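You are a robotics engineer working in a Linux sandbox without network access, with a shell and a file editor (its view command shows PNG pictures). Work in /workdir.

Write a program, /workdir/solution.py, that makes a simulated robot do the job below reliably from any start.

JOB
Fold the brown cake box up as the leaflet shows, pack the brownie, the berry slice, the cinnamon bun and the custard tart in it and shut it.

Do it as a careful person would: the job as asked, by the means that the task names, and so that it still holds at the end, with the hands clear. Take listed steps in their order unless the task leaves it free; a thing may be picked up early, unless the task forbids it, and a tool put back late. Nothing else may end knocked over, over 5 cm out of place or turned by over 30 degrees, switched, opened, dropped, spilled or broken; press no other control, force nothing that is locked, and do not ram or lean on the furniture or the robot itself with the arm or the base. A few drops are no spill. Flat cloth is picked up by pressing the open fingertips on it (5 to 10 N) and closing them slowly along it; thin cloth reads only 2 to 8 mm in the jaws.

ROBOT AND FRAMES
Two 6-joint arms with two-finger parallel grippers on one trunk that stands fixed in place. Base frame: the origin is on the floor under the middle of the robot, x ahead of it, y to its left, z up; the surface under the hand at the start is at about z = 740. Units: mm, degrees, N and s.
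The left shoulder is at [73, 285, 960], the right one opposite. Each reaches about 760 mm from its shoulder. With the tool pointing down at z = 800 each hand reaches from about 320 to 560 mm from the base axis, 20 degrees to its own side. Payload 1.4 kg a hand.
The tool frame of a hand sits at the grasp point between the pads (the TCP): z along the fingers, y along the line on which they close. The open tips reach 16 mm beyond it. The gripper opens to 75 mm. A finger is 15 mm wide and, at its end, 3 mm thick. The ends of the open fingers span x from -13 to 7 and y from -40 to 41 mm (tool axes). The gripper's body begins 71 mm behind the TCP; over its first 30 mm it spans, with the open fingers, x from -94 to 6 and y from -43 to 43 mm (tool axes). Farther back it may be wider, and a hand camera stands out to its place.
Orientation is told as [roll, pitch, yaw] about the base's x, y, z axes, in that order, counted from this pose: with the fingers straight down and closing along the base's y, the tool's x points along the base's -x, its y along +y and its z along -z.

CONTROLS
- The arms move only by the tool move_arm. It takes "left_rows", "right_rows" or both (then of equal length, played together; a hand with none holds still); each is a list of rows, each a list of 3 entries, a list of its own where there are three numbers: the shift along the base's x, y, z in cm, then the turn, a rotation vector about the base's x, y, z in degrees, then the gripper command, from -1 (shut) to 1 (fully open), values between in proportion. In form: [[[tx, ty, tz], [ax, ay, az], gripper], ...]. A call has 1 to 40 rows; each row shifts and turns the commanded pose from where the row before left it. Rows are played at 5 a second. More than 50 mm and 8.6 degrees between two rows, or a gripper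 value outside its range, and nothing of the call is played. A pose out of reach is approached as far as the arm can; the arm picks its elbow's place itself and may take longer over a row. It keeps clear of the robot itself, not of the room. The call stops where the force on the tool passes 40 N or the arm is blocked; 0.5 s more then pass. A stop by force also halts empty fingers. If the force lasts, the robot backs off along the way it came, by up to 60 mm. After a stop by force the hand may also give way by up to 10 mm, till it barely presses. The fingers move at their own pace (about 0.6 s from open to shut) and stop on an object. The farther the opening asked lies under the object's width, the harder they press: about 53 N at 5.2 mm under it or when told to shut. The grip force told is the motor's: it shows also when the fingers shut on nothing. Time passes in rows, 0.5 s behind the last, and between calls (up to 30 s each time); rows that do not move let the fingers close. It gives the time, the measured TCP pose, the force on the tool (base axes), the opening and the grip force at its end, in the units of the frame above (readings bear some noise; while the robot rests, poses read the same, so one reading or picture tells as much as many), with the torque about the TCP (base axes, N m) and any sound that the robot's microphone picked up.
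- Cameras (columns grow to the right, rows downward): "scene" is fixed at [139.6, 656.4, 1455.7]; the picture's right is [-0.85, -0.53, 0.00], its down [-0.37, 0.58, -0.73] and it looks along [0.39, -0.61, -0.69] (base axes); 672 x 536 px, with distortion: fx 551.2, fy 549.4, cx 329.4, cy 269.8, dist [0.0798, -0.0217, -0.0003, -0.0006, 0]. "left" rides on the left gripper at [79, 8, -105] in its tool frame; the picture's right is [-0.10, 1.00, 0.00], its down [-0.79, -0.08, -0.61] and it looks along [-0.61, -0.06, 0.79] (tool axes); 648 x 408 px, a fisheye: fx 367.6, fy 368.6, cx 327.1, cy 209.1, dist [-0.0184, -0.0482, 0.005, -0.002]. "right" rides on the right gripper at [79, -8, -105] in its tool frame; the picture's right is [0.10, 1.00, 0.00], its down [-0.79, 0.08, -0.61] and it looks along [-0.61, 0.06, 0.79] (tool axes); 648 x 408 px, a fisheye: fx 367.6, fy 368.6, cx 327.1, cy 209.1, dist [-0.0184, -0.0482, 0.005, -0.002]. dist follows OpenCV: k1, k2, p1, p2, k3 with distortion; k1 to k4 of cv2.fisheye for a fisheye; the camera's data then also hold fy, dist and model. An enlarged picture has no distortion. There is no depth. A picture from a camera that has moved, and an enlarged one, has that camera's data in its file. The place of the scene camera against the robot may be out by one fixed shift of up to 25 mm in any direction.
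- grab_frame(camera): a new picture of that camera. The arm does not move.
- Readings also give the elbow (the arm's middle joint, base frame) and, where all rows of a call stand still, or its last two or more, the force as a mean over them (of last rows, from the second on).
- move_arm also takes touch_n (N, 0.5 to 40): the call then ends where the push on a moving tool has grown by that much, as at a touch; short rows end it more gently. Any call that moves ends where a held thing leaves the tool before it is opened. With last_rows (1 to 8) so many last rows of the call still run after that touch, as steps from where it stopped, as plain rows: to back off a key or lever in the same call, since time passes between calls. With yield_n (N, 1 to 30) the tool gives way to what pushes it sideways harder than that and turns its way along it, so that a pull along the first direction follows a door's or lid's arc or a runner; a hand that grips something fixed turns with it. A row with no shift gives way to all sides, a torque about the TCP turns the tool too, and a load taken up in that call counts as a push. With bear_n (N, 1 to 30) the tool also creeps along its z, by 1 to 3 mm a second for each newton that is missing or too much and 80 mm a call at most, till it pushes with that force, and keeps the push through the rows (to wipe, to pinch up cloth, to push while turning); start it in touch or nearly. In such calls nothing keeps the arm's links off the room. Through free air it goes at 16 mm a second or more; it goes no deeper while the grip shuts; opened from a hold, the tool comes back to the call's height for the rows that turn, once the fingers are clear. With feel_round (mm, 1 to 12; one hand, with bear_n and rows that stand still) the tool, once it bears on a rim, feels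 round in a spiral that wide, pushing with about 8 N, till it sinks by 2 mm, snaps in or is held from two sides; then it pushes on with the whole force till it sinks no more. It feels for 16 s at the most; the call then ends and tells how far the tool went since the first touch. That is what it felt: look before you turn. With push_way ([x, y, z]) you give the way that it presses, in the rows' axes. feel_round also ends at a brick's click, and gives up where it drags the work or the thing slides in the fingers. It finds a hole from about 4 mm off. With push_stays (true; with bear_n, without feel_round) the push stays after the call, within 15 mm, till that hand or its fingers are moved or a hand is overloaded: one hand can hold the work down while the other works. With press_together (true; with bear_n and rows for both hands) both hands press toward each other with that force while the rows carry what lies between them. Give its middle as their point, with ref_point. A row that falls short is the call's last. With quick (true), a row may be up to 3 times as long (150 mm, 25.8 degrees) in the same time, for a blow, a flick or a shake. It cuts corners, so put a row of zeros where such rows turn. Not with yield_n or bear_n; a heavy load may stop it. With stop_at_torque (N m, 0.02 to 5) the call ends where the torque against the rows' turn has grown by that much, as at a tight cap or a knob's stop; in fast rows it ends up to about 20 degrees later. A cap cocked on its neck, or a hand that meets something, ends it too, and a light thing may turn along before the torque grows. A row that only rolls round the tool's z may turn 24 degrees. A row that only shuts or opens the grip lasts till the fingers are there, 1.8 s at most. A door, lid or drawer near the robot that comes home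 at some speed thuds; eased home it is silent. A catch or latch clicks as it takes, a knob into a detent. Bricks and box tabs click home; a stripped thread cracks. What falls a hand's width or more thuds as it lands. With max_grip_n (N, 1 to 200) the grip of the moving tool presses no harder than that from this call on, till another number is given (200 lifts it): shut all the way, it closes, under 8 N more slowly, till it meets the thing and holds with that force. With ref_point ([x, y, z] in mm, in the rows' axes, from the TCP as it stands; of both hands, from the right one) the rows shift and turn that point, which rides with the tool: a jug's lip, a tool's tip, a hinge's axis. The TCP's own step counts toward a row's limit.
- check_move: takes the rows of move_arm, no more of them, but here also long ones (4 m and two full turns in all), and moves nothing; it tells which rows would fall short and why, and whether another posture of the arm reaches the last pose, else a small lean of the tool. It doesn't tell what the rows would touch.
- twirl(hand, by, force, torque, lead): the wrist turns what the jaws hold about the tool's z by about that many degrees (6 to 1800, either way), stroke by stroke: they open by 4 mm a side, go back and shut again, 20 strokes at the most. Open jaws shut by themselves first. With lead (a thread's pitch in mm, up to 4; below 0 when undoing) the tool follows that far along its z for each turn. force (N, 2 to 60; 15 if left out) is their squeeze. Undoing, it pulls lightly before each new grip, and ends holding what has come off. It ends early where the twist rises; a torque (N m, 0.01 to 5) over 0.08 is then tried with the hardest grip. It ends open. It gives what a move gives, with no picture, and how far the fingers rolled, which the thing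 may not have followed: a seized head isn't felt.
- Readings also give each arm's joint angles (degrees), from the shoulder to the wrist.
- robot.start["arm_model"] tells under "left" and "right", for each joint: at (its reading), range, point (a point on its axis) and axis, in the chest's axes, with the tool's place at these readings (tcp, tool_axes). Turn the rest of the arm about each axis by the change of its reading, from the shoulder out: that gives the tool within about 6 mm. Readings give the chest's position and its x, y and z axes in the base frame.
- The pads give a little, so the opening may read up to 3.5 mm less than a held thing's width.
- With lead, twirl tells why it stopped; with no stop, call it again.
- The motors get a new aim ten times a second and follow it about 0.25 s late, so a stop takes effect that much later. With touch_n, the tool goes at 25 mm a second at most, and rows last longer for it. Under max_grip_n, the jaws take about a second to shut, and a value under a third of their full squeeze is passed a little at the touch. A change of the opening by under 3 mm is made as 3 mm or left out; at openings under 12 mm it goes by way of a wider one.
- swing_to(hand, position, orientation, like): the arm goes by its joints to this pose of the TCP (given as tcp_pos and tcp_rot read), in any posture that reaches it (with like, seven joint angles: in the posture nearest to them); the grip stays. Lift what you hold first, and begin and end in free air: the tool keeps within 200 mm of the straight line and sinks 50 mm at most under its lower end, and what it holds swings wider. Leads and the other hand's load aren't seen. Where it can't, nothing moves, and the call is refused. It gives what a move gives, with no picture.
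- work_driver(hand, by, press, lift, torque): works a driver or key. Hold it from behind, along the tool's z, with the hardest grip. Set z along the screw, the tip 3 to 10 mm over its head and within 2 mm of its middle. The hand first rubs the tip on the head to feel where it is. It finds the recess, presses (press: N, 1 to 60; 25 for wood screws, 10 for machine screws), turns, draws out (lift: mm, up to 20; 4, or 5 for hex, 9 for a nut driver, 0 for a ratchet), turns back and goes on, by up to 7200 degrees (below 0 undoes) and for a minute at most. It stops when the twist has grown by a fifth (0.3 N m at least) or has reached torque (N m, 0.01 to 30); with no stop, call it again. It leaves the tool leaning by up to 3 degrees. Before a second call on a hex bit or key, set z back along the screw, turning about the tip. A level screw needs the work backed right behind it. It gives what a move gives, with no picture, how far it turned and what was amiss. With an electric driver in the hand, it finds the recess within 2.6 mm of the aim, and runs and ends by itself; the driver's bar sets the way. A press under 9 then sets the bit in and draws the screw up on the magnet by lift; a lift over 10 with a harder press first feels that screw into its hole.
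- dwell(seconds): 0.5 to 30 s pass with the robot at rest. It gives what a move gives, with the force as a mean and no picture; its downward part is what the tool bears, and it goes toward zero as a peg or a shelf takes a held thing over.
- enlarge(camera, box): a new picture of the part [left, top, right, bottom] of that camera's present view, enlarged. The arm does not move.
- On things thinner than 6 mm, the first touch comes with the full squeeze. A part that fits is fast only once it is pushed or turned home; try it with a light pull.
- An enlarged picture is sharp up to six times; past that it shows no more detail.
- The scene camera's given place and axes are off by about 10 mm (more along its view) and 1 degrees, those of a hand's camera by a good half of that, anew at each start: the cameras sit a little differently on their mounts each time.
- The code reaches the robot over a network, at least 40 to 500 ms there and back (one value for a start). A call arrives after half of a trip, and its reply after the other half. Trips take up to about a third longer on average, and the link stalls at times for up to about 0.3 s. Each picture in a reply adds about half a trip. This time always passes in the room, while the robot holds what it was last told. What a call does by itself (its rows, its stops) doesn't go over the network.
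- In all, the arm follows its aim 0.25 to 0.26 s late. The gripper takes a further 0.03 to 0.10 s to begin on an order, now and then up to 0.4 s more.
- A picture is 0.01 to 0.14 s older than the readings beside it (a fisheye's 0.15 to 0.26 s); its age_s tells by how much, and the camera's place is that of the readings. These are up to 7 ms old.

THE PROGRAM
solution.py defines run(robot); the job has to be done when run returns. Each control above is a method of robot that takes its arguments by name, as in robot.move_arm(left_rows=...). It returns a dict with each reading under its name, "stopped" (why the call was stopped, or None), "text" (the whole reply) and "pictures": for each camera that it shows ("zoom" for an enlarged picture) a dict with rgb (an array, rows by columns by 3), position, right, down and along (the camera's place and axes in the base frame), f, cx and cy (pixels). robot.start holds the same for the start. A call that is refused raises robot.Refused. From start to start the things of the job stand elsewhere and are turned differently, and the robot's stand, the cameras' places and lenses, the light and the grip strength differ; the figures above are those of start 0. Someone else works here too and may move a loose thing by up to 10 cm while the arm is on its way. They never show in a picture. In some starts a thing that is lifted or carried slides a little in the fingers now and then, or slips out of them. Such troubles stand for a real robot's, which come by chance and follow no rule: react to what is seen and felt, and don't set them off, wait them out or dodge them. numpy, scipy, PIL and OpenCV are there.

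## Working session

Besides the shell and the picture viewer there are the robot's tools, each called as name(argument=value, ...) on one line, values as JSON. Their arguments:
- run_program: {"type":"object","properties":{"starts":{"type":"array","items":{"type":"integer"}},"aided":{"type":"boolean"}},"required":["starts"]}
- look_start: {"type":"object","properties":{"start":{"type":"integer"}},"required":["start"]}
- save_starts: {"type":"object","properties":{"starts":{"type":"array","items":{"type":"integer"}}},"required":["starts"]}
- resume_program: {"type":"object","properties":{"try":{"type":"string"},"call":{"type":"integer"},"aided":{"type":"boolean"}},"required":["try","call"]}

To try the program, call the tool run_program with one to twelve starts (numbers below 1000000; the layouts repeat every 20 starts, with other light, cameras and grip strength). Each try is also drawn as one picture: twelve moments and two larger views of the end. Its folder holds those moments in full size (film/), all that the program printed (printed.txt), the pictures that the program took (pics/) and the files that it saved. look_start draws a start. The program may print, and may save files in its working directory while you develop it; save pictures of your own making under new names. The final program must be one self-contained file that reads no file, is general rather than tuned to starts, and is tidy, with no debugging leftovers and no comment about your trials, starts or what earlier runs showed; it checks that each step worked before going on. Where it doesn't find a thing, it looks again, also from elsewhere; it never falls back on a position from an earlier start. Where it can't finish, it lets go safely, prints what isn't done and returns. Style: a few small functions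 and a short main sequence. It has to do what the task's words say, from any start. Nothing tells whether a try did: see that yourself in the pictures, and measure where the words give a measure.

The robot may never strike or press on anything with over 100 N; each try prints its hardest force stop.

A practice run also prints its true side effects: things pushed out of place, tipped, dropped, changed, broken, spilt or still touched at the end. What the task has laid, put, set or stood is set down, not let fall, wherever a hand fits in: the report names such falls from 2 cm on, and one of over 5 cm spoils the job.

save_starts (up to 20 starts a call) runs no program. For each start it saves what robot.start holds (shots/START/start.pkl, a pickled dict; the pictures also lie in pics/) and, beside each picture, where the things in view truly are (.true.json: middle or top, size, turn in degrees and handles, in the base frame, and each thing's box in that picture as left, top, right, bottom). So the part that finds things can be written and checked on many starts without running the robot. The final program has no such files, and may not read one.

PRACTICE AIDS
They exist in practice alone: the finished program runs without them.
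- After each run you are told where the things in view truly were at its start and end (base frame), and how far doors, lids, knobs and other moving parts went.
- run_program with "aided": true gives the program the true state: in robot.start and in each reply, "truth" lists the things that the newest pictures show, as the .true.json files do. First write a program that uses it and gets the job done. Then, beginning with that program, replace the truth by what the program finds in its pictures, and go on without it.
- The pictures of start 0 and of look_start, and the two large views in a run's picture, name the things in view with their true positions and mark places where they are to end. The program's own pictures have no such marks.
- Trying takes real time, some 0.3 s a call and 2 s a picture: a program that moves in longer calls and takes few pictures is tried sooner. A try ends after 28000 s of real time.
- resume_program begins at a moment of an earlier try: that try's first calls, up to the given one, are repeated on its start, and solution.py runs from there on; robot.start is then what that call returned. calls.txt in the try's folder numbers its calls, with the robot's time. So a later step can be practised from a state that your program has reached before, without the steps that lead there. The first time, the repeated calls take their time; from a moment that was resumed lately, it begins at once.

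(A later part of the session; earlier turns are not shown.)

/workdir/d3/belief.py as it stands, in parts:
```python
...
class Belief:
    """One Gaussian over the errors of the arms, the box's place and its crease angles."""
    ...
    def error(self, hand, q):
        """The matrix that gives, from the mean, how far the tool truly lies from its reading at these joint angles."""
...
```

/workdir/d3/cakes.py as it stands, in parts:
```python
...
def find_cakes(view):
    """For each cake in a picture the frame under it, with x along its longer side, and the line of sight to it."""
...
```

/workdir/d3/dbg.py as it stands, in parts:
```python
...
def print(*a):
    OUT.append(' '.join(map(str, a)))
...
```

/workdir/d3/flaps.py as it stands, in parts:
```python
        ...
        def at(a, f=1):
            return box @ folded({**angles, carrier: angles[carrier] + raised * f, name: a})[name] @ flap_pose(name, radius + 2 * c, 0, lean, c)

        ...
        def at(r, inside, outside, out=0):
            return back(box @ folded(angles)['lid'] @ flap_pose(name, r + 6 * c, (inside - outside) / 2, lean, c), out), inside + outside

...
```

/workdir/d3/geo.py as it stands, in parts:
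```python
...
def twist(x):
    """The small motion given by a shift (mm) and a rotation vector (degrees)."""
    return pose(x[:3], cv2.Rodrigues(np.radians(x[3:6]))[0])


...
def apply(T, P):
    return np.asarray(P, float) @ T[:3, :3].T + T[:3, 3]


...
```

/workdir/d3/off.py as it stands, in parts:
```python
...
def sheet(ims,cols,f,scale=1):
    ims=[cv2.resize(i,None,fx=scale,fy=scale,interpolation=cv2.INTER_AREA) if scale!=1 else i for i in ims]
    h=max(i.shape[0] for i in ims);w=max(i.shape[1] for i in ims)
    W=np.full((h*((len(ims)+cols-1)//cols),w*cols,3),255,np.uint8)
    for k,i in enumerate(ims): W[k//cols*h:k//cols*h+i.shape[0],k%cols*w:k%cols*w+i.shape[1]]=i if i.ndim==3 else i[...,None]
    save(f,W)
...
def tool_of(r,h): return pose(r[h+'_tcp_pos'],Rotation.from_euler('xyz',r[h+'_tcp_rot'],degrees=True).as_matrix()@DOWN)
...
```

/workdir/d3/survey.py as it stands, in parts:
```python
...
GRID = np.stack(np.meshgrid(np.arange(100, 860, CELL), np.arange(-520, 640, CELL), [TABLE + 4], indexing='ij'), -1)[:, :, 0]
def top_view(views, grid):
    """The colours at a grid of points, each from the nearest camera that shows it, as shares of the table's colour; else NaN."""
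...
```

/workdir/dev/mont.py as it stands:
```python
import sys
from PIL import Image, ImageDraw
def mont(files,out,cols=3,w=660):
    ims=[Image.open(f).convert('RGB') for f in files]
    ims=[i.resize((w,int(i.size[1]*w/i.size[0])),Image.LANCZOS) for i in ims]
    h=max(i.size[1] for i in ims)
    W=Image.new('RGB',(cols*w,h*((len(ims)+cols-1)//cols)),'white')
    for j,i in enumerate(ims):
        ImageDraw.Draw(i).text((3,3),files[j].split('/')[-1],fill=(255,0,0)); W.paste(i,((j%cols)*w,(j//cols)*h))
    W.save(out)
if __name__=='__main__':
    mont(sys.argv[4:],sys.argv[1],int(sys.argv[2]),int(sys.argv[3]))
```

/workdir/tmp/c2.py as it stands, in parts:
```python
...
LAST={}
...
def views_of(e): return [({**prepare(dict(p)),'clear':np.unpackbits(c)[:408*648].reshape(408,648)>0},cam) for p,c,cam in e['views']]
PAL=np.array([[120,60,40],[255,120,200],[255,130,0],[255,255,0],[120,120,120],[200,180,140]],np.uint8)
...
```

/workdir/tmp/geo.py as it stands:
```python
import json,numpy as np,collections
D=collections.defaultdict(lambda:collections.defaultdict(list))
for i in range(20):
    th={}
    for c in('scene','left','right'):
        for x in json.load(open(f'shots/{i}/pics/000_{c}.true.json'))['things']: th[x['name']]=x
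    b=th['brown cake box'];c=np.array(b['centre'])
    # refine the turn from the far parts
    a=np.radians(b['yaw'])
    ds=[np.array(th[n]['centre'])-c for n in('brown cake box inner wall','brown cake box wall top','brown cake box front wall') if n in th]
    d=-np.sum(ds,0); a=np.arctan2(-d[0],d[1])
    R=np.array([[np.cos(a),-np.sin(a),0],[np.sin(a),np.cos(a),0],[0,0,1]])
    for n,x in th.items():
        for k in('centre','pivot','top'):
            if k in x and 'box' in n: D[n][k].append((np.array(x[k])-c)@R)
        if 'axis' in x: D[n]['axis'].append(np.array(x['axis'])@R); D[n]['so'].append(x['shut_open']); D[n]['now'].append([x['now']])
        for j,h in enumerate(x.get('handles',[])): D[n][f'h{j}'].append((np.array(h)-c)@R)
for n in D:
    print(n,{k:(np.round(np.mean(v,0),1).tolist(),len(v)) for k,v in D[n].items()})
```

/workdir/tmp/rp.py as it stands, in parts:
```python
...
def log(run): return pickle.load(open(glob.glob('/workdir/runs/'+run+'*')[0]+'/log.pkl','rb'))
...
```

```bash
cd /workdir; ls runs/085_start51 | head -5; ls runs/085_start51/files 2>/dev/null | head -3; python3 dev/mont.py /tmp/m.png 2 648 $(find runs/085_start51 -name 'v435*' -o -name 'v451*' | sort) $(find runs/085_start43 -name 'v36[0-9]*' | sort | tail -1) $(find runs/085_start43 -name 'v372*'); cat d3/belief.py d3/eye.py
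```

```text
calls.txt
film
film.png
log.pkl
mark_a.pkl


# ---------------------------------------------------------------- what is known

CREASES = [name for name in PANELS if name != 'floor' and name[0] != 'tab']
SLACK = np.array([1.3, 1.3, 1.3, 0.3, 0.3, 0.3])
TABLE = 740.0


class Belief:
    """One Gaussian over the errors of the arms, the box's place and its crease angles."""

    def __init__(self):
        spreads = {'box': [150, 150, 4, 0.2, 0.2, 30], **{name: [0.05] for name in CREASES}}
        for hand in SIDE:
            spreads[hand], spreads[hand, 'slack'] = [1, 1, 1, 2, 2, 2, 5, 5, 3], SLACK
        ends = np.cumsum([len(s) for s in spreads.values()])
        self.at = {name: np.arange(end - len(s), end) for (name, s), end in zip(spreads.items(), ends)}
        self.mean, self.cov = np.zeros(ends[-1]), np.diag(np.concatenate(list(spreads.values()))**2)
        self.mean[self.at['box'][:3]] = 380, 120, TABLE

    def box(self, m=None):
        return twist((self.mean if m is None else m)[self.at['box']])

    def angles(self, m=None):
        return {name: (self.mean if m is None else m)[self.at[name][0]] for name in CREASES}

    def spread(self, name):
        return np.sqrt(np.diag(self.cov)[self.at[name]])

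    def unsure(self):
        return [name for name in CREASES if self.spread(name)[0] > 5]

    def error(self, hand, q):
        """The matrix that gives, from the mean, how far the tool truly lies from its reading at these joint angles."""
        T, points, axes = chain(hand, q)
        A = np.zeros((6, len(self.mean)))
        shift = np.vstack([np.radians(np.cross(axes, T[:3, 3] - points)), np.eye(3)])
        A[:, self.at[hand]] = np.hstack([shift @ T[:3, :3], np.vstack([axes, np.zeros((3, 3))]) @ T[:3, :3]]).T
        A[:, self.at[hand, 'slack']] = np.eye(6)
        return A

    def loosen(self, name, spread, keep=1.0):
        i = self.at[name]
        self.mean[i] *= keep
        self.cov[i] *= keep
        self.cov[:, i] *= keep
        self.cov[i, i] += np.square(spread)

    def expect(self, crease, angle, spread):
        self.loosen(crease, spread, keep=0)
        self.mean[self.at[crease]] = angle

    def places(self, m, camera):
        T = inv(camera(m)) @ self.box(m)
        return {name: T @ place for name, place in folded(self.angles(m)).items()}

    def fit(self, pic, camera, start, reaches, skip=()):
        """Fits the box's edges to a picture; camera(mean) is its pose. Gives mean, covariance, and the edges matched and sought."""
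        x, H = start - self.mean, inv(self.cov)
        for reach in reaches:
            i, goal, n, sought = find_edges(pic, self.places(self.mean + x, camera), reach, skip)

            def residuals(x):
                return ((project(pic, edge_points(self.places(self.mean + x, camera), i)[0]) - goal) * n).sum(1)

            if len(i) < 10:
                return self.mean, self.cov, i[:0], sought
            x, H = solve(residuals, x, inv(self.cov), rounds=1, soft=max(reach / 5, 0.7))
        return self.mean + x, inv(H), i[np.abs(residuals(x)) < 1.2], sought

    def search(self, pic, camera, span):
        """The mean with the box shifted and turned to where its outline best parts brown from not brown."""
        places, view = self.places(self.mean, camera), inv(camera(self.mean))
        P, ways = edge_points(places, slice(None, None, 9))
        P = np.vstack([P + s * unit(np.cross(ways, P)) for s in (-11, 11)])
        card = np.isfinite(cast(places, unit(P))[0])
        P, weight = apply(inv(places['floor']), P), np.where(card, 1 / card.sum(), -0.7 / (~card).sum())
        tint = pic['brown'] / (pic['grey'] + 10)
        score = np.where(pic['clear'], np.where((tint > 0.25) & (tint < 0.9), 1, -1), 0).astype(np.float32)
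        score = np.pad(cv2.GaussianBlur(score, (0, 0), 3), 1)
        shifts = np.stack(np.meshgrid(*[np.arange(-span, span + 1, 10.0)] * 2, [0]), -1).reshape(-1, 3)
        best = (-np.inf, None)
        for turn in range(-48, 49, 4):
            m = self.mean.copy()
            m[self.at['box'][5]] += turn
            fits = sample(score, project(pic, apply(view, apply(self.box(m), P) + shifts[:, None])) + 1) @ weight
            m[self.at['box'][:3]] += shifts[fits.argmax()]
            best = max(best, (fits.max(), m), key=lambda b: b[0])
        return best[1]

    def scan(self, pic, camera, mean, creases, middles, reaches):
        """The mean with these creases at the angles, so far about those middles, that best explain what is brown and how it is shaded."""
        at = [self.at[crease][0] for crease in creases]
        counts = np.minimum(2 * (reaches // 5) + 3, 2 * (350**(1 / len(at)) // 2) + 1)
        tried = np.array(list(product(*[np.linspace(-r, r, int(n)) for r, n in zip(reaches, counts)]))) + middles
        means = np.tile(mean, (len(tried), 1))
        means[:, at] = tried
        options, moving = [self.places(m, camera) for m in means], owned_by(families(creases))
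        uv = np.vstack([project(pic, edge_points(places, moving)[0][::3]) for places in options])
        swept = cv2.fillConvexPoly(np.zeros(pic['grey'].shape, np.uint8), cv2.convexHull(uv.astype(np.int32)), 1)
        rows, cols = np.nonzero(grown(swept, 4) & pic['clear'])
        if len(rows) < 200:
            return mean
        rows, cols = np.random.default_rng(0).permutation(np.c_[rows, cols])[:2500].T
        sight, light = rays(pic, np.c_[cols, rows]), np.log(pic['grey'][rows, cols] + 10)
        brown = pic['brown'][rows, cols] > 0.25 * (pic['grey'][rows, cols] + 10)
        costs = 2 * ((tried - self.mean[at])**2 / self.cov[at, at]).sum(1)
        for i, places in enumerate(options):
            far, face = cast(places, sight)
            card = np.isfinite(far)
            shades = [light[card & brown & (face == f)] for f in np.unique(face[card & brown])]
            costs[i] += (card != brown).sum() + sum(np.minimum(np.abs(s - np.median(s)), 0.4).sum() * 2 for s in shades)
        return means[costs.argmin()]

    def update(self, pic, camera, span):
        """Takes in a picture, in which the box may lie that far from where it is expected. False if the box is not found."""
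        self.loosen('box', np.array([1, 1, 0, 0, 0, 0.2]) * span)
        unsure, start = self.unsure(), self.search(pic, camera, span) if span else self.mean
        mean, cov, matched, sought = self.fit(pic, camera, start, (40, 25, 12, 6, 3) if self.spread('box')[0] > 5 else (20, 12, 6, 3), families(unsure))
        if unsure:
            before = {crease: (self.angles()[crease], self.spread(crease)[0]) for crease in unsure}
            for wall in dict.fromkeys(map(wall_of, unsure)):
                group = [crease for crease in unsure if wall_of(crease) == wall]
                middles, spreads = np.transpose([before[crease] for crease in group])
                mean = self.scan(pic, camera, mean, group, middles, 2 * spreads)
                for crease in group * (len(group) > 2):
                    mean = self.scan(pic, camera, mean, [crease], self.angles(mean)[crease], np.array([before[crease][1]]))
            for crease in unsure:
                self.expect(crease, self.angles(mean)[crease], 5)
            mean, cov, matched, sought = self.fit(pic, camera, mean, (12, 7, 4, 3))
        self.mean, self.cov = mean, cov
        for crease in unsure:
            edges = owned_by([member for member in family(crease) if member == crease or member not in unsure])
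            if edges[matched].sum() < max(7, 0.45 * edges[sought].sum()):
                self.expect(crease, *before[crease])
        known = ~owned_by(families(self.unsure()))
        self.score = known[matched].sum(), known[sought].sum()  # DEBUG
        return known[matched].sum() > max(25, 0.5 * known[sought].sum())


# ---------------------------------------------------------------- seeing

FINGER = [np.array([[6, 22.3, -46], [6.3, 17.8, -36], [5.3, 7.75, -9], [6.4, 2.8, 14]]), np.array([[6.5, 2, 15.3], [6.5, 0.8, 15.3]]),
          np.array([[4.5, 0, 16], [-5, 0, 16], [-18, 0.1, 2], [-37.3, 1.3, -20]])]


def prepare(pic):
    """Adds a picture's brightness and its brownness."""
    rgb = cv2.GaussianBlur(pic['rgb'].astype(np.float32), (0, 0), 0.8)
    pic['grey'], pic['brown'] = rgb.mean(2), rgb[..., 0] - rgb[..., 2]
    return pic


def finger_outline(width):
    parts = [along(line, step) for line, step in zip(FINGER, (3, 0.3, 2.5))]
    P, ways = np.vstack([p[0] for p in parts]) + [0, width / 2, 0], np.vstack([p[1] for p in parts])
    return np.vstack([P, P * [1, -1, 1]]), np.vstack([-ways, ways * [1, -1, 1]])


def solve(residuals, x, information, rounds=2, soft=1.0):
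    """Robust Gauss-Newton steps on residuals(x), with x expected near zero; gives x and its information."""
    for _ in range(rounds):
        r = residuals(x)
        J = np.column_stack([(residuals(x + d) - r) * 100 for d in np.eye(len(x)) / 100])
        step = np.zeros(len(x))
        for _ in range(6):
            w = 1 / (1 + ((r + J @ step) / soft)**2)
            H = J.T * w @ J * GRAIN / soft**2 + information
            step = -np.linalg.solve(H, J.T @ (w * r) * GRAIN / soft**2 + information @ x)
        x = x + step
    return x, H


GRAIN = 0.3


def camera_in_hand(pic, mount, width):
    """Where the camera truly sits in the tool's frame, from the fingers' outline."""
    P, ways = finger_outline(width)

    def seen(x):
        T = inv(mount @ twist(x))
        return image_normals(pic, apply(T, P), ways @ T[:3, :3].T)

    n = seen(np.zeros(6))[1]
    shifts = np.stack(np.meshgrid(*[np.arange(-21, 22, 1.5)] * 3), -1).reshape(-1, 3)
    uv, light = project(pic, apply(inv(mount), P[::2]) - shifts[:, None]), np.log(cv2.GaussianBlur(pic['grey'], (0, 0), 1.5) + 10)
    contrast = np.clip(sample(light, uv + 3 * n[::2]) - sample(light, uv - 3 * n[::2]), -0.5, 0.5).sum(1)
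    x = np.r_[shifts[contrast.argmax()], 0, 0, 0]
    for reach in (6, 4, 3):
        (uv, n), s = seen(x), np.arange(-reach - 1, reach + 2.0)
        profile = sample(pic['grey'], uv[:, None] + s[:, None] * n[:, None])
        offset, height = best_step(profile[:, 2:] - profile[:, :-2], s[1:-1])
        goal, good = uv + offset[:, None] * n, height > 8
        x, _ = solve(lambda x: ((seen(x)[0] - goal) * n).sum(1)[good], x, np.diag(1 / np.array([8, 8, 8, 0.4, 0.4, 0.4])**2), soft=reach / 10)
    return mount @ twist(x)


def hide_robot(pic, mount, width, body):
    """Marks what the camera's own gripper and the rest of the robot, balls in the camera's axes, leave clear of a picture."""
    covered = np.ones(pic['grey'].shape, np.uint8)
    cv2.circle(covered, (round(pic['cx']), round(pic['cy'])), round(0.94 * pic['f']), 0, -1)
    for *middle, radius in body:
        if middle[2] > radius:
            cv2.circle(covered, project(pic, np.array(middle)).astype(int).tolist(), int(pic['f'] * radius / np.linalg.norm(middle)), 1, -1)
    finger = np.vstack([FINGER[0], FINGER[2], [[-80, 0, -68], [7, 0, -72], [7, 25, -72], [7, 25, -58]]]) + [0, width / 2, 0]
    palm = np.array([[x, y, z] for x, z in ((9, -66), (9, -100), (-90, -70)) for y in np.linspace(-45, 45, 7)])
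    for part in (finger, finger * [1, -1, 1], palm):
        cv2.fillConvexPoly(covered, cv2.convexHull(project(pic, apply(inv(mount), part)).astype(np.int32)), 1)
    pic['clear'] = ~grown(covered, 3)


def find_edges(pic, places, reach, skip):
    """Looks across each of the box's expected edges for the real one: index, pixel found, normal; and those sought."""
    i, uv, n, outline = visible_edges(pic, places)
    use = (outline | (reach <= 7)) & ~owned_by(skip)[i]
    i, uv, n, outline = i[use], uv[use], n[use], outline[use]
    if not len(i):
        return i, uv, n, i
    s = np.arange(-reach - 3, reach + 4.0)
    at = uv[:, None] + s[:, None] * n[:, None]
    grey, brown = (sum(sample(pic[k], at + d * n[:, None, ::-1] * [1, -1]) for d in (-1.5, 0, 1.5)) / 3 for k in ('grey', 'brown'))
    tint, before, after = brown / (grey + 10), slice(0, -6), slice(6, None)
    drop = (brown[:, 2:-4] - brown[:, 4:-2]) * (tint[:, before] > 0.25) * (tint[:, after] < 0.25) * (grey[:, after] > 0.5 * grey[:, before])
    change = np.abs(grey[:, 2:-4] - grey[:, 4:-2]) * (tint[:, before] > 0.25) * (tint[:, after] > 0.25)
    offset, height = best_step(np.where(outline[:, None], drop, change), s[3:-3])
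    goal = uv + offset[:, None] * n
    good = (height > 5) & (sample(pic['clear'].astype(np.float32), goal)[:] > 0.9)
    return i[good], goal[good], n[good], i
```

View /tmp/m.png

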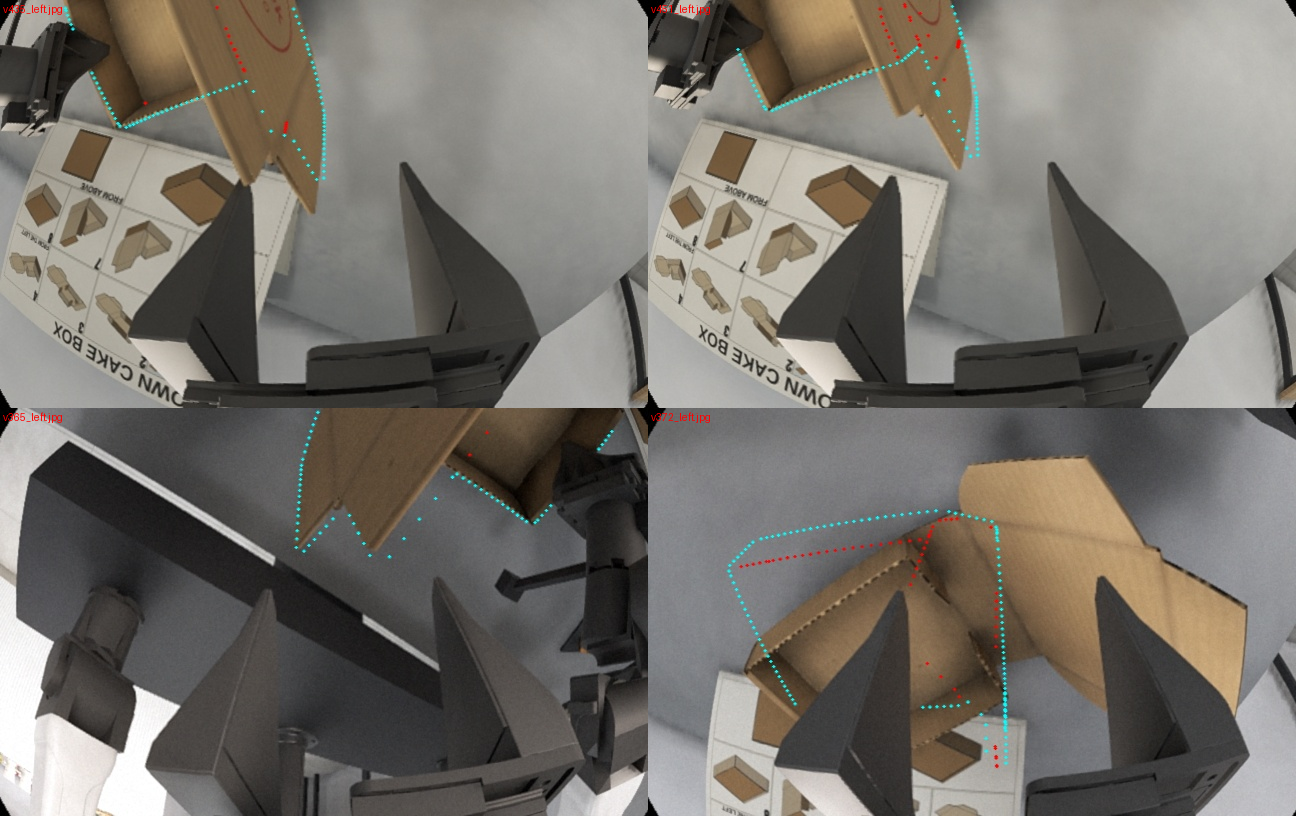

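```bash
cd /workdir; cat tmp/t2.py tmp/t3.py; python3 tmp/t2.py 085_start43 885 960 "back wall,lid,left lid wing" | cut -c1-230
```

```text
import os; os.environ['MODS']='geo arm blank eye belief rig core survey'
exec(open('/workdir/tmp/rp.py').read().split("if __name__")[0])
b=Belief(); t0,t1=map(float,sys.argv[2:4]); names=sys.argv[4].split(',')
for k,e in enumerate(log(sys.argv[1])):
    if 'pic' in e: b.mean=e['mean']; continue
    r=e['r']
    if 'cakes' in e or not t0<=r['clock']<=t1: continue
    out=[]
    for hand in SIDE:
        q=np.delete(np.array(r[hand+'_joint angles'],float),2); T=inv(b.box())@tool_of(r,hand)@twist(b.error(hand,q)@b.mean); w=r[hand+'_width']
        out+=[apply(T,[0,SIDE[hand]*w/2,16]).round().astype(int),'w%.0f'%w,'F',(-np.array(r[hand+'_ft_force'])@b.box()[:3,:3]).round().astype(int),'|']
    tr={t['name'].replace('brown cake box','').strip():t for t in r.get('truth') or []}
    print(k,'%.0f'%r['clock'],*out,[round(tr[n]['now']) if n in tr else None for n in names],tr.get('',{}).get('centre'),tr.get('',{}).get('yaw'),tr.get('',{}).get('tilt'))
import os; os.environ['MODS']='geo arm blank eye belief rig core survey'
exec(open('/workdir/tmp/rp.py').read().split("if __name__")[0])
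# t3 RUN t0 t1 hand panel : tips in the frame of a panel at its TRUE angles
b=Belief(); t0,t1=map(float,sys.argv[2:4]); hand=sys.argv[4]; panel=eval(sys.argv[5]); show=sys.argv[6].split(',')
N={'front wall':'front','wall top':'rim','inner wall':'inner','back wall':'back','lid':'lid','lid flap':'tuck'}
for n,s in (('left',-1),('right',1)): N.update({n+' side':('side',s),n+' front ear':('ear',s,-1),n+' back ear':('ear',s,1),n+' lid wing':('wing',s)})
A={};tb={}
for k,e in enumerate(log(sys.argv[1])):
    r=e['r']
    tr={t['name'].replace('brown cake box','').strip():t for t in r.get('truth') or []}
    A.update({N[n]:t['now'] for n,t in tr.items() if n in N}); tb=tr.get('',tb)
    if 'pic' in e:
        b.mean=e['mean']; off=np.r_[b.box()[:2,3]-tb.get('centre',[0,0])[:2]], b.mean[b.at['box']][5]-tb.get('yaw',0)
        if t0<=r['clock']<=t1: print(k,'look',e['cam'],e['score'],off[0].round())
        continue
    if 'cakes' in e or not t0<=r['clock']<=t1: continue
    q=np.delete(np.array(r[hand+'_joint angles'],float),2); F=b.box()@(folded(A)[panel]); T=inv(F)@tool_of(r,hand)@twist(b.error(hand,q)@b.mean); w=r[hand+'_width']
    print(k,'%.0f'%r['clock'],*apply(T,[[0,w/2,16],[0,-w/2,16]]).round().astype(int),'w%.0f'%w,'F',(-np.array(r[hand+'_ft_force'])@F[:3,:3]).round().astype(int),[round(A.get(N[n],-999)) for n in show],tb.get('centre',[0,0])[:2],tb.get('yaw'),tb.get('tilt') or '')
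361 915 [-89 467 208] w75 F [1 1 0] | [  6 -87  21] w9 F [ 3  2 -4] | [40, None, None] [437.0, 149.0, 741.0] 16.0 0
362 916 [-89 467 208] w75 F [1 0 0] | [  5 -89  19] w9 F [ 1 -3 -9] | [40, None, None] [437.0, 149.0, 741.0] 16.0 0
363 918 [-89 467 208] w75 F [1 0 0] | [  4 -90  17] w9 F [ -1  -4 -18] | [40, None, None] [438.0, 149.0, 741.0] 16.0 0
364 927 [-87  84 226] w62 F [ 1 -2  2] | [  4 -90  17] w9 F [  1  -2 -17] | [None, 52, 0] [438.0, 149.0, 741.0] 16.0 0
366 929 [-85  78 226] w62 F [ 2 -2  0] | [  4 -97  18] w9 F [  1  -1 -16] | [None, 52, 0] [438.0, 149.0, 741.0] 16.0 0
367 931 [-100  104  227] w0 F [ 1 -1  0] | [  4 -97  18] w9 F [  2  -2 -16] | [None, 52, 0] [438.0, 149.0, 741.0] 16.0 0
368 933 [-96 102 260] w0 F [ 0 -1  1] | [  4 -97  18] w9 F [  1  -2 -16] | [None, 52, 0] [438.0, 149.0, 741.0] 16.0 0
369 936 [-96 102 260] w0 F [ 0 -1  2] | [ -19 -110   93] w36 F [-1  0  1] | [None, 52, 0] [439.0, 150.0, 741.0] 16.0 0
370 942 [-96 102 260] w0 F [ 0 -1  1] | [-409 -646  207] w75 F [-1  3 -1] | [40, 52, 0] [439.0, 150.0, 741.0] 16.0 0
371 948 [-109  161  166] w75 F [-1  0 -1] | [-409 -646  207] w75 F [-1  2 -1] | [25, 45, 0] [478.0, 168.0, 763.0] 38.0 13
374 959 [-94  71 215] w75 F [ 1  1 -1] | [-698 -403  206] w75 F [0 2 1] | [25, 45, 0] [478.0, 168.0, 763.0] 38.0 13
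```

View /workdir/runs/085_start43/film.png

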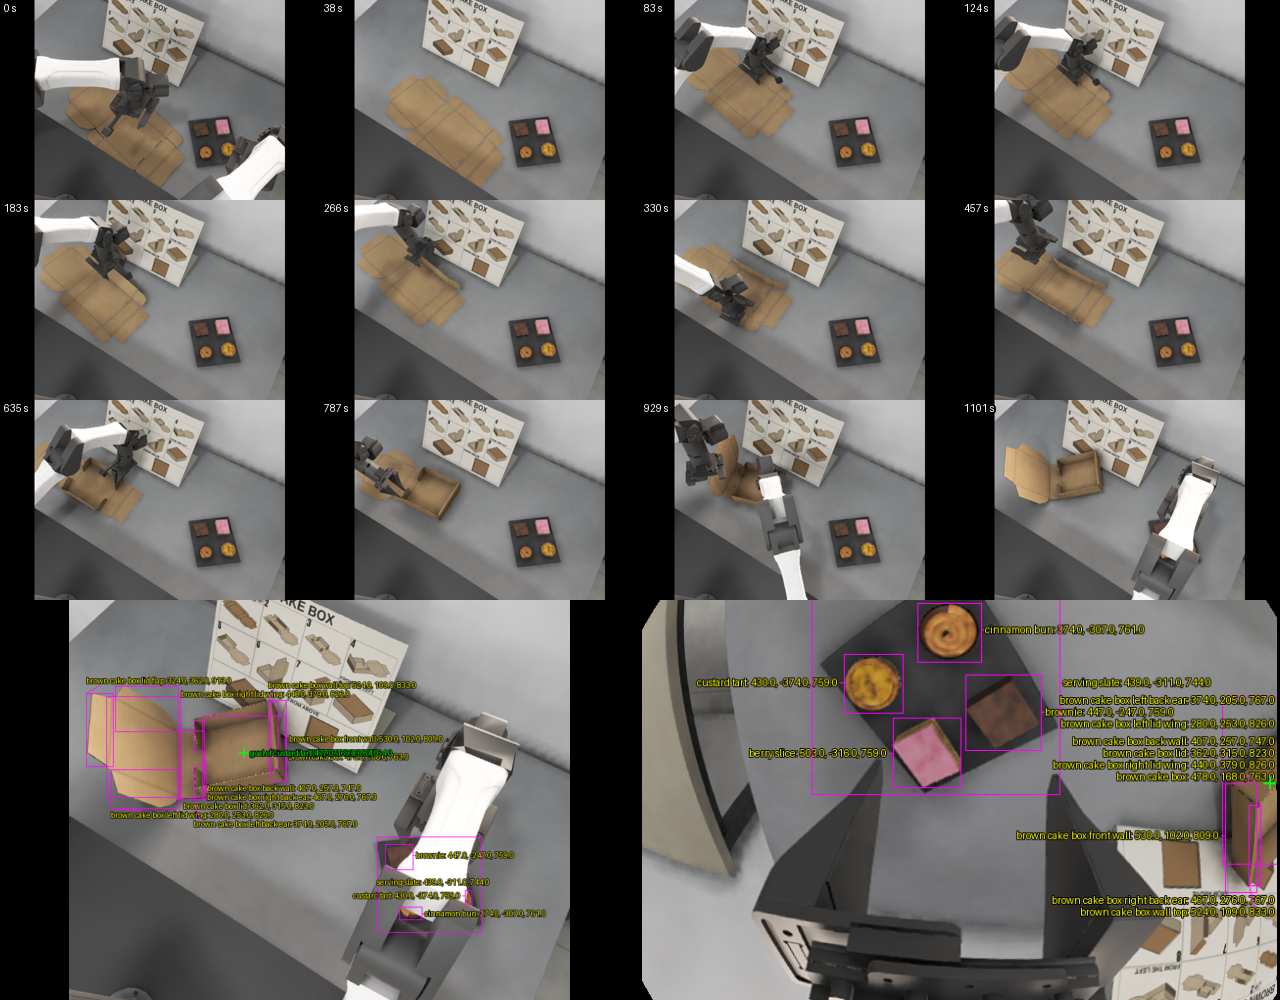

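```bash
cd /workdir; ls runs/085_start42/c*.jpg | tr '\n' ' ' | sed 's#runs/085_start42/##g'; python3 dev/mont.py /tmp/m.png 3 520 $(ls runs/085_start42/c[0-9]*.jpg | head -9)
```

```text
c477.jpg c480.jpg c483.jpg c486.jpg c489.jpg c492.jpg c495.jpg c498.jpg c502.jpg c505.jpg c508.jpg c511.jpg c514.jpg c517.jpg c520.jpg c523.jpg c527.jpg c530.jpg c533.jpg c536.jpg c539.jpg c542.jpg c545.jpg c548.jpg c552.jpg c555.jpg c558.jpg c561.jpg c564.jpg c567.jpg c570.jpg c573.jpg c577.jpg c580.jpg c583.jpg c586.jpg c589.jpg c592.jpg c595.jpg c598.jpg c602.jpg c605.jpg c608.jpg c611.jpg c614.jpg c617.jpg c619.jpg c622.jpg c625.jpg c628.jpg c631.jpg c634.jpg c637.jpg c652.jpg c655.jpg c658.jpg c661.jpg c664.jpg c667.jpg c670.jpg c672.jpg c692.jpg c695.jpg c698.jpg c701.jpg c704.jpg c707.jpg c710.jpg c713.jpg c717.jpg c720.jpg c723.jpg c726.jpg c729.jpg c732.jpg c735.jpg c738.jpg c742.jpg c745.jpg c748.jpg c751.jpg c754.jpg c757.jpg c760.jpg c763.jpg c767.jpg c770.jpg c773.jpg c776.jpg c779.jpg c782.jpg c784.jpg c787.jpg c790.jpg c793.jpg c796.jpg c799.jpg c802.jpg c805.jpg c818.jpg c821.jpg c824.jpg c827.jpg c830.jpg c833.jpg c836.jpg c839.jpg 
```

View /tmp/m.png

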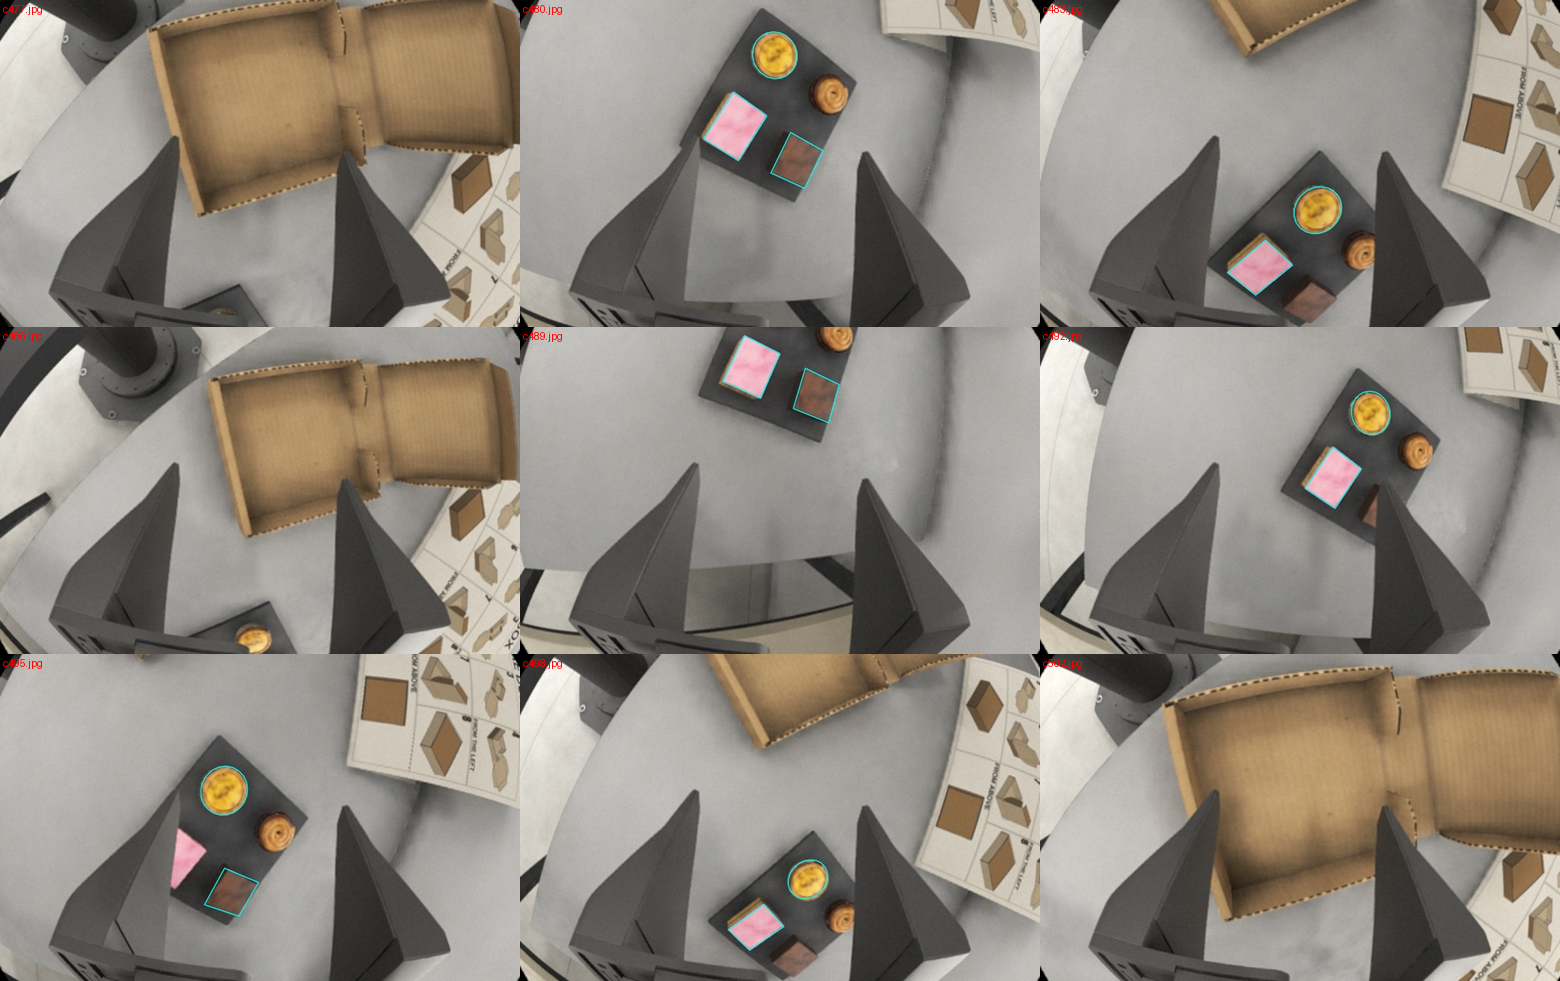

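```bash
cd /workdir; cat tmp/rp.py tmp/c2.py tmp/c3.py; sed -n 1,200p d3/geo.py | grep -n "^def \|^[A-Z]" 
```

```text
import os,glob; os.environ['MODS']=os.environ.get('MODS','geo arm blank eye belief rig core survey')
exec(open('/workdir/d3/off.py').read())
def short(k): return k if isinstance(k, str) else k[0] + ''.join('-+'[s > 0] for s in k[1:])
def log(run): return pickle.load(open(glob.glob('/workdir/runs/'+run+'*')[0]+'/log.pkl','rb'))
def setup(e):
    h=e['cam']; pic=prepare(dict(e['pic'])); pic['clear']=np.unpackbits(e['clear'])[:408*648].reshape(408,648)>0
    b=Belief(); b.mean,b.cov=e['prior'][0].copy(),e['prior'][1].copy()
    q=np.delete(np.array(e['r'][h+'_joint angles'],float),2); err=b.error(h,q); read=camera_pose(pic)@inv(e['told'][h])
    return pic,b,lambda m: read@twist(err@m)@e['mount'][h]
def overlay(pic,b,cam,label=''):
    im=pic['rgb'].copy(); i,uv,n,o=visible_edges(pic,b.places(b.mean,cam)); dots(im,uv[o]); dots(im,uv[~o],(255,0,0)); cv2.putText(im,label,(5,20),0,.6,(255,255,0),2); return im
def replay(run,which=None,show=()):
    ims=[]
    for k,e in enumerate(log(run)):
        if 'pic' not in e or which and k not in which: continue
        pic,b,cam=setup(e); u=b.unsure()
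        if not u and not which: continue
        pri={c:(b.angles()[c],b.spread(c)[0]) for c in u}; t0=time.time()
        ok=b.update(pic,cam,e['span']); A=b.angles()
        tr=lambda c:e['true'].get(c,{}).get('now',np.nan)
        bad=any(abs(A[c]-tr(c))>5 and b.spread(c)[0]<5 or b.spread(c)[0]>5 for c in u)
        if bad or which: print(run,k,ok,b.score,' '.join('%s %.0f±%.0f>%.0f±%.1f/%.0f'%(short(c),*pri[c],A[c],b.spread(c)[0],tr(c)) for c in u),'%.1fs'%(time.time()-t0))
        if k in show: ims.append(overlay(pic,b,cam,str(k)))
    if ims: sheet(ims,2,'/workdir/tmp/a.png')
if __name__=='__main__': replay(sys.argv[1],eval(sys.argv[2]) if len(sys.argv)>2 else None,eval(sys.argv[2]) if len(sys.argv)>2 else ())
import os; os.environ['MODS']='geo arm blank eye belief rig core survey carry sides flaps front lid cakes'
exec(open('/workdir/tmp/rp.py').read().split("if __name__")[0])
LAST={}
def noted_cakes(views,labels,cakes): LAST['labels']=labels
def views_of(e): return [({**prepare(dict(p)),'clear':np.unpackbits(c)[:408*648].reshape(408,648)>0},cam) for p,c,cam in e['views']]
PAL=np.array([[120,60,40],[255,120,200],[255,130,0],[255,255,0],[120,120,120],[200,180,140]],np.uint8)
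def show(e):
    v=views_of(e); cakes=find_cakes(v); col=np.nan_to_num(top_view(v,GRID+24*Z))
    a=np.clip(col*150,0,255).astype(np.uint8); b=PAL[LAST['labels']]
    im=np.hstack([x[40:200,70:260][::-1,::-1] for x in (a,b)])
    return cv2.resize(im,None,fx=2.4,fy=2.4,interpolation=cv2.INTER_NEAREST),cakes
if __name__=='__main__':
    L=log(sys.argv[1]); ks=[k for k,e in enumerate(L) if 'cakes' in e]; print([(k,len(L[k]['cakes'])) for k in ks][:30])
    ims=[]
    for k in map(int,sys.argv[2:]):
        im,c=show(L[k]); print(k,list(c)); ims+=[np.hstack([cv2.resize(L[k]['views'][-1][0]['rgb'],(610,384)),im])]
    if ims: sheet(ims,1,'/workdir/tmp/m.jpg')
exec(open("/workdir/tmp/c2.py").read().rsplit("if __name__",1)[0])
L=log(sys.argv[1]); n=0
for k,e in enumerate(L):
    if 'cakes' in e and k<int(sys.argv[2]):
        v=views_of(e)[-1]; c=find_cakes(v)
        print(k,*['%s %s %.0f %.2f'%(n[:3],(f[:2,3]-e['true'][n]['centre'][:2]).round(),(untwist(f)[5]-e['true'][n]['yaw']+45)%90-45 if n[0]=='b' else 0,-s[2]) for n,(f,s) in c.items()],sep=' | ')
10:X, Y, Z = np.eye(3)
11:DOWN = np.diag([-1.0, 1.0, -1.0])
15:def unit(v):
19:def pose(p=(0, 0, 0), R=np.eye(3)):
25:def rot(axis, deg):
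29:def hinge(at, axis, deg):
35:def twist(x):
40:def untwist(T):
44:def apply(T, P):
48:def camera_pose(pic):
52:def project(pic, P):
60:def rays(pic, uv):
70:def sample(img, uv):
77:def along(line, step):
87:def image_normals(pic, P, ways):
93:def best_step(response, s):
100:def grown(mask, by):
106:def patches(mask):
```

```bash
cd /workdir; cat > tmp/c4.py <<'E'
exec(open("/workdir/tmp/c2.py").read().rsplit("if __name__",1)[0])
L=log(sys.argv[1]); ims=[]
for k in map(int,sys.argv[2:]):
    e=L[k]; v=views_of(e)[-1]; c=find_cakes(v); col=np.nan_to_num(top_view([v],GRID+24*Z))
    t=e['true']['cinnamon bun']['centre']; i,j=int((t[0]-100)/3),int((t[1]+520)/3)
    s=np.s_[max(0,i-50):i+30,max(0,j-50):j+50]
    ims.append(cv2.resize(np.hstack([np.clip(col*150,0,255).astype(np.uint8)[s],PAL[LAST['labels']][s]]),None,fx=4,fy=4,interpolation=cv2.INTER_NEAREST)); print(k,list(c))
sheet(ims,2,'/workdir/tmp/m.jpg')
E
python3 tmp/c4.py 085_start42 480 492 495 617
```

```text
480 ['brownie', 'berry slice', 'custard tart']
492 ['berry slice', 'custard tart']
495 ['brownie', 'custard tart']
617 ['berry slice', 'cinnamon bun', 'custard tart']
```

View /workdir/tmp/m.jpg

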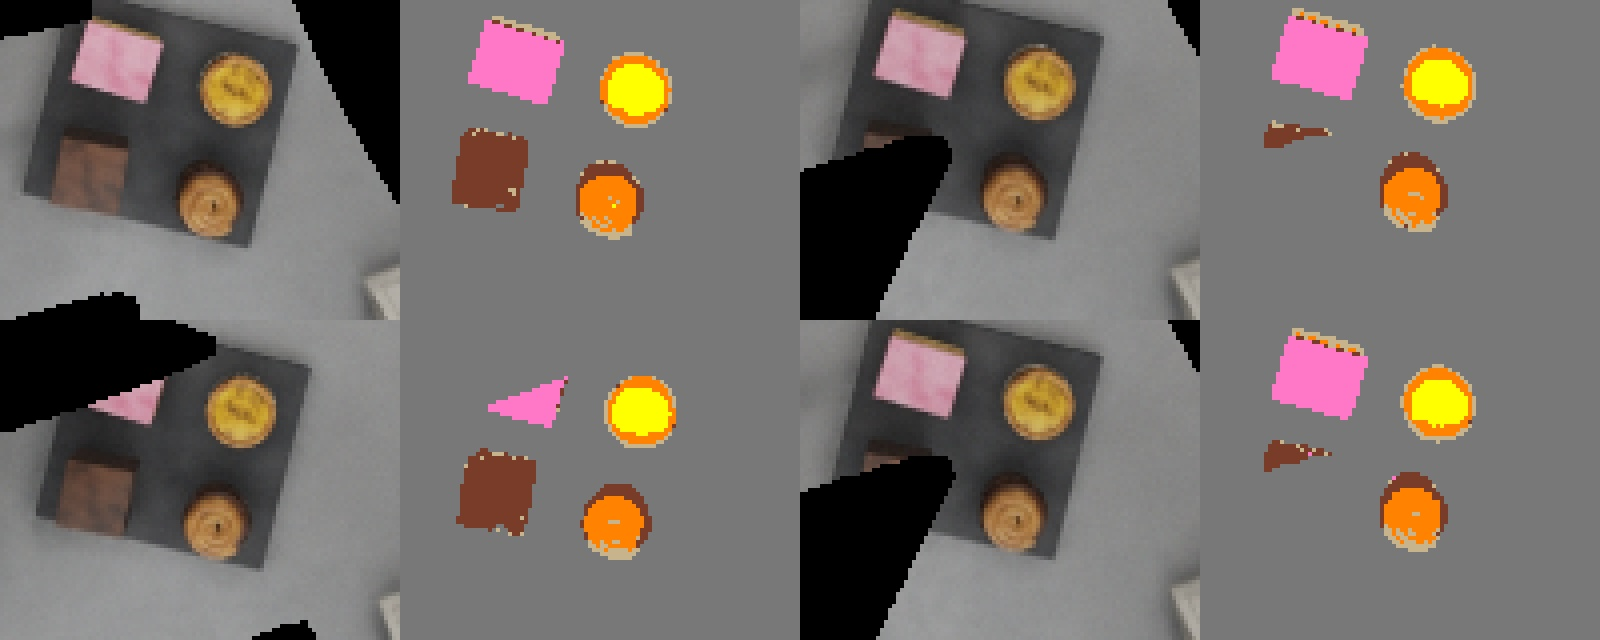

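```bash
cd /workdir; python3 tmp/c3.py 085_start42 640 | tail -14; python3 - <<'E'
import os,sys; os.environ['MODS']='geo arm blank eye belief rig core survey'
exec(open('/workdir/tmp/rp.py').read().split("if __name__")[0])
b=Belief(); L=log('085_start42')
for k,e in enumerate(L):
    if 'pic' in e: b.mean=e['mean']; continue
    r=e['r']
    if 'cakes' in e or not (636<k<652 or 803<k<816): continue
    q=np.delete(np.array(r['right_joint angles'],float),2); T=tool_of(r,'right')@twist(b.error('right',q)@b.mean); w=r['right_width']
    t=[t for t in r.get('truth') or [] if t['name']=='custard tart']
    print(k,'%.0f'%r['clock'],*apply(T,[[0,w/2,16],[0,-w/2,16]]).round(),'w%.0f'%w,np.round(r['right_ft_force']),q.round(),t and (t[0]['centre'],t[0].get('tilt')))
print(b.mean[b.at['right']],b.mean[b.at['left']],b.mean[b.at['box']])
E
python3 dev/mont.py /tmp/m.png 3 520 runs/085_start42/c{619,625,631,637,784,805}.jpg
```

```text
598 | ber [0. 7.] -0 0.82 | cus [-9.  6.] 0 0.86
602
605 | bro [6. 3.] 3 0.85 | ber [6. 2.] 1 0.95 | cus [4. 2.] 0 0.91
608 | ber [3. 6.] 1 0.84 | cus [1. 7.] 0 0.88
611
614 | bro [0. 6.] 1 0.85 | ber [1. 5.] 1 0.93
617 | ber [-1.  7.] 1 0.93 | cin [-8.  7.] 0 0.80 | cus [-4.  8.] 0 0.89
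619
622
625 | bro [3. 4.] 1 0.86 | ber [3. 4.] 2 0.95 | cus [0. 3.] 0 0.91
628 | ber [2. 8.] 1 0.84 | cus [-1.  9.] 0 0.89
631
634 | bro [2. 2.] 2 0.85 | ber [3. 1.] -0 0.93
637 | ber [-0.  8.] -0 0.92 | cin [-5.  9.] 0 0.80 | cus [-4.  7.] 0 0.88
638 1141 [ 577. -101.  835.] [ 596. -174.  835.] w75 [-4. -2. -1.] [16. 55. 55. 47. 89.  4.] ([604.0, -133.0, 759.0], 0)
639 1142 [596. -94. 791.] [ 616. -166.  791.] w75 [-0. -0.  1.] [16. 64. 48. 45. 89.  4.] ([616.0, -161.0, 759.0], 0)
640 1143 [600. -92. 791.] [ 620. -165.  791.] w75 [-5. -1.  0.] [16. 65. 46. 46. 89.  4.] ([616.0, -161.0, 759.0], 0)
641 1144 [596. -94. 787.] [ 615. -166.  788.] w75 [-2.  0. -1.] [16. 65. 46. 46. 89.  4.] ([616.0, -161.0, 759.0], 0)
642 1145 [598. -93. 791.] [ 617. -165.  791.] w75 [ 4.  1. -1.] [16. 65. 46. 46. 89.  4.] ([616.0, -161.0, 759.0], 0)
643 1146 [598. -96. 763.] [ 617. -168.  764.] w75 [-4. -0.  9.] [16. 66. 49. 42. 90.  4.] ([616.0, -161.0, 756.0], 0)
644 1147 [601. -95. 758.] [ 620. -168.  759.] w75 [-7. -1. 14.] [16. 67. 49. 40. 90.  4.] ([619.0, -160.0, 754.0], 0)
645 1148 [603. -94. 757.] [ 622. -166.  758.] w75 [-2.  1. 14.] [16. 67. 49. 39. 90.  4.] ([622.0, -159.0, 753.0], 0)
646 1149 [603. -93. 757.] [ 623. -165.  757.] w75 [-1. -1. 15.] [16. 67. 49. 39. 90.  4.] ([623.0, -159.0, 753.0], 1)
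647 1150 [603. -92. 757.] [ 623. -164.  757.] w75 [ 2.  0. 12.] [16. 67. 50. 39. 89.  4.] ([624.0, -158.0, 753.0], 0)
648 1158 [ 614. -120.  757.] [ 618. -138.  757.] w18 [-1. -2. 12.] [16. 67. 50. 38. 89.  4.] ([620.0, -138.0, 753.0], 0)
649 1161 [ 593. -114.  833.] [ 604. -158.  834.] w46 [ 3.  2. -2.] [16. 56. 54. 45. 89.  3.] ([625.0, -143.0, 755.0], 0)
650 1164 [430.  80. 923.] [381.  24. 907.] w75 [2. 1. 0.] [30. 54. 47. 79. 60. 72.] ([625.0, -143.0, 755.0], 0)
806 1306 [607. -98. 837.] [ 588. -170.  836.] w75 [2. 1. 1.] [ 19.  56.  53.  48. 104.  33.] ([625.0, -143.0, 755.0], 0)
807 1308 [ 635. -100.  791.] [ 616. -172.  791.] w75 [-4. -0.  0.] [ 18.  68.  40.  48. 104.  32.] ([625.0, -143.0, 755.0], 0)
808 1308 [ 636. -101.  791.] [ 617. -173.  791.] w75 [-3. -1.  0.] [ 18.  68.  40.  48. 104.  32.] ([625.0, -143.0, 755.0], 0)
809 1310 [ 636. -101.  757.] [ 617. -173.  757.] w75 [-1.  0. -0.] [ 18.  71.  43.  43. 104.  32.] ([625.0, -143.0, 755.0], 0)
810 1311 [ 637. -100.  754.] [ 618. -172.  754.] w75 [-4. -1. -0.] [ 18.  72.  42.  43. 104.  32.] ([625.0, -143.0, 755.0], 0)
811 1312 [ 636. -101.  752.] [ 617. -173.  752.] w75 [-1. -1. -0.] [ 18.  71.  44.  42. 104.  32.] ([625.0, -143.0, 755.0], 0)
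812 1312 [ 639. -101.  758.] [ 619. -173.  758.] w75 [-3. -1.  0.] [ 18.  71.  42.  43. 104.  32.] ([625.0, -143.0, 755.0], 0)
813 1313 [ 635. -102.  755.] [ 616. -174.  755.] w75 [ 3.  1. -0.] [ 18.  70.  44.  42. 104.  32.] ([625.0, -143.0, 755.0], 0)
814 1322 [ 630. -137.  761.] [ 630. -137.  761.] w0 [3. 0. 3.] [ 18.  70.  43.  42. 104.  32.] ([638.0, -143.0, 754.0], 1)
815 1324 [ 612. -118.  835.] [ 605. -144.  835.] w27 [ 1.  0. -0.] [ 19.  60.  46.  50. 105.  32.] ([637.0, -150.0, 755.0], 0)
[ 0.78 -0.45  1.29 -2.94  1.83 -2.   -4.7   3.89  2.24] [-0.75  0.32  0.3   1.57  0.15 -1.08  4.28 -3.81  0.3 ] [409.03  89.69 736.09   0.02   0.13 -24.25]
```

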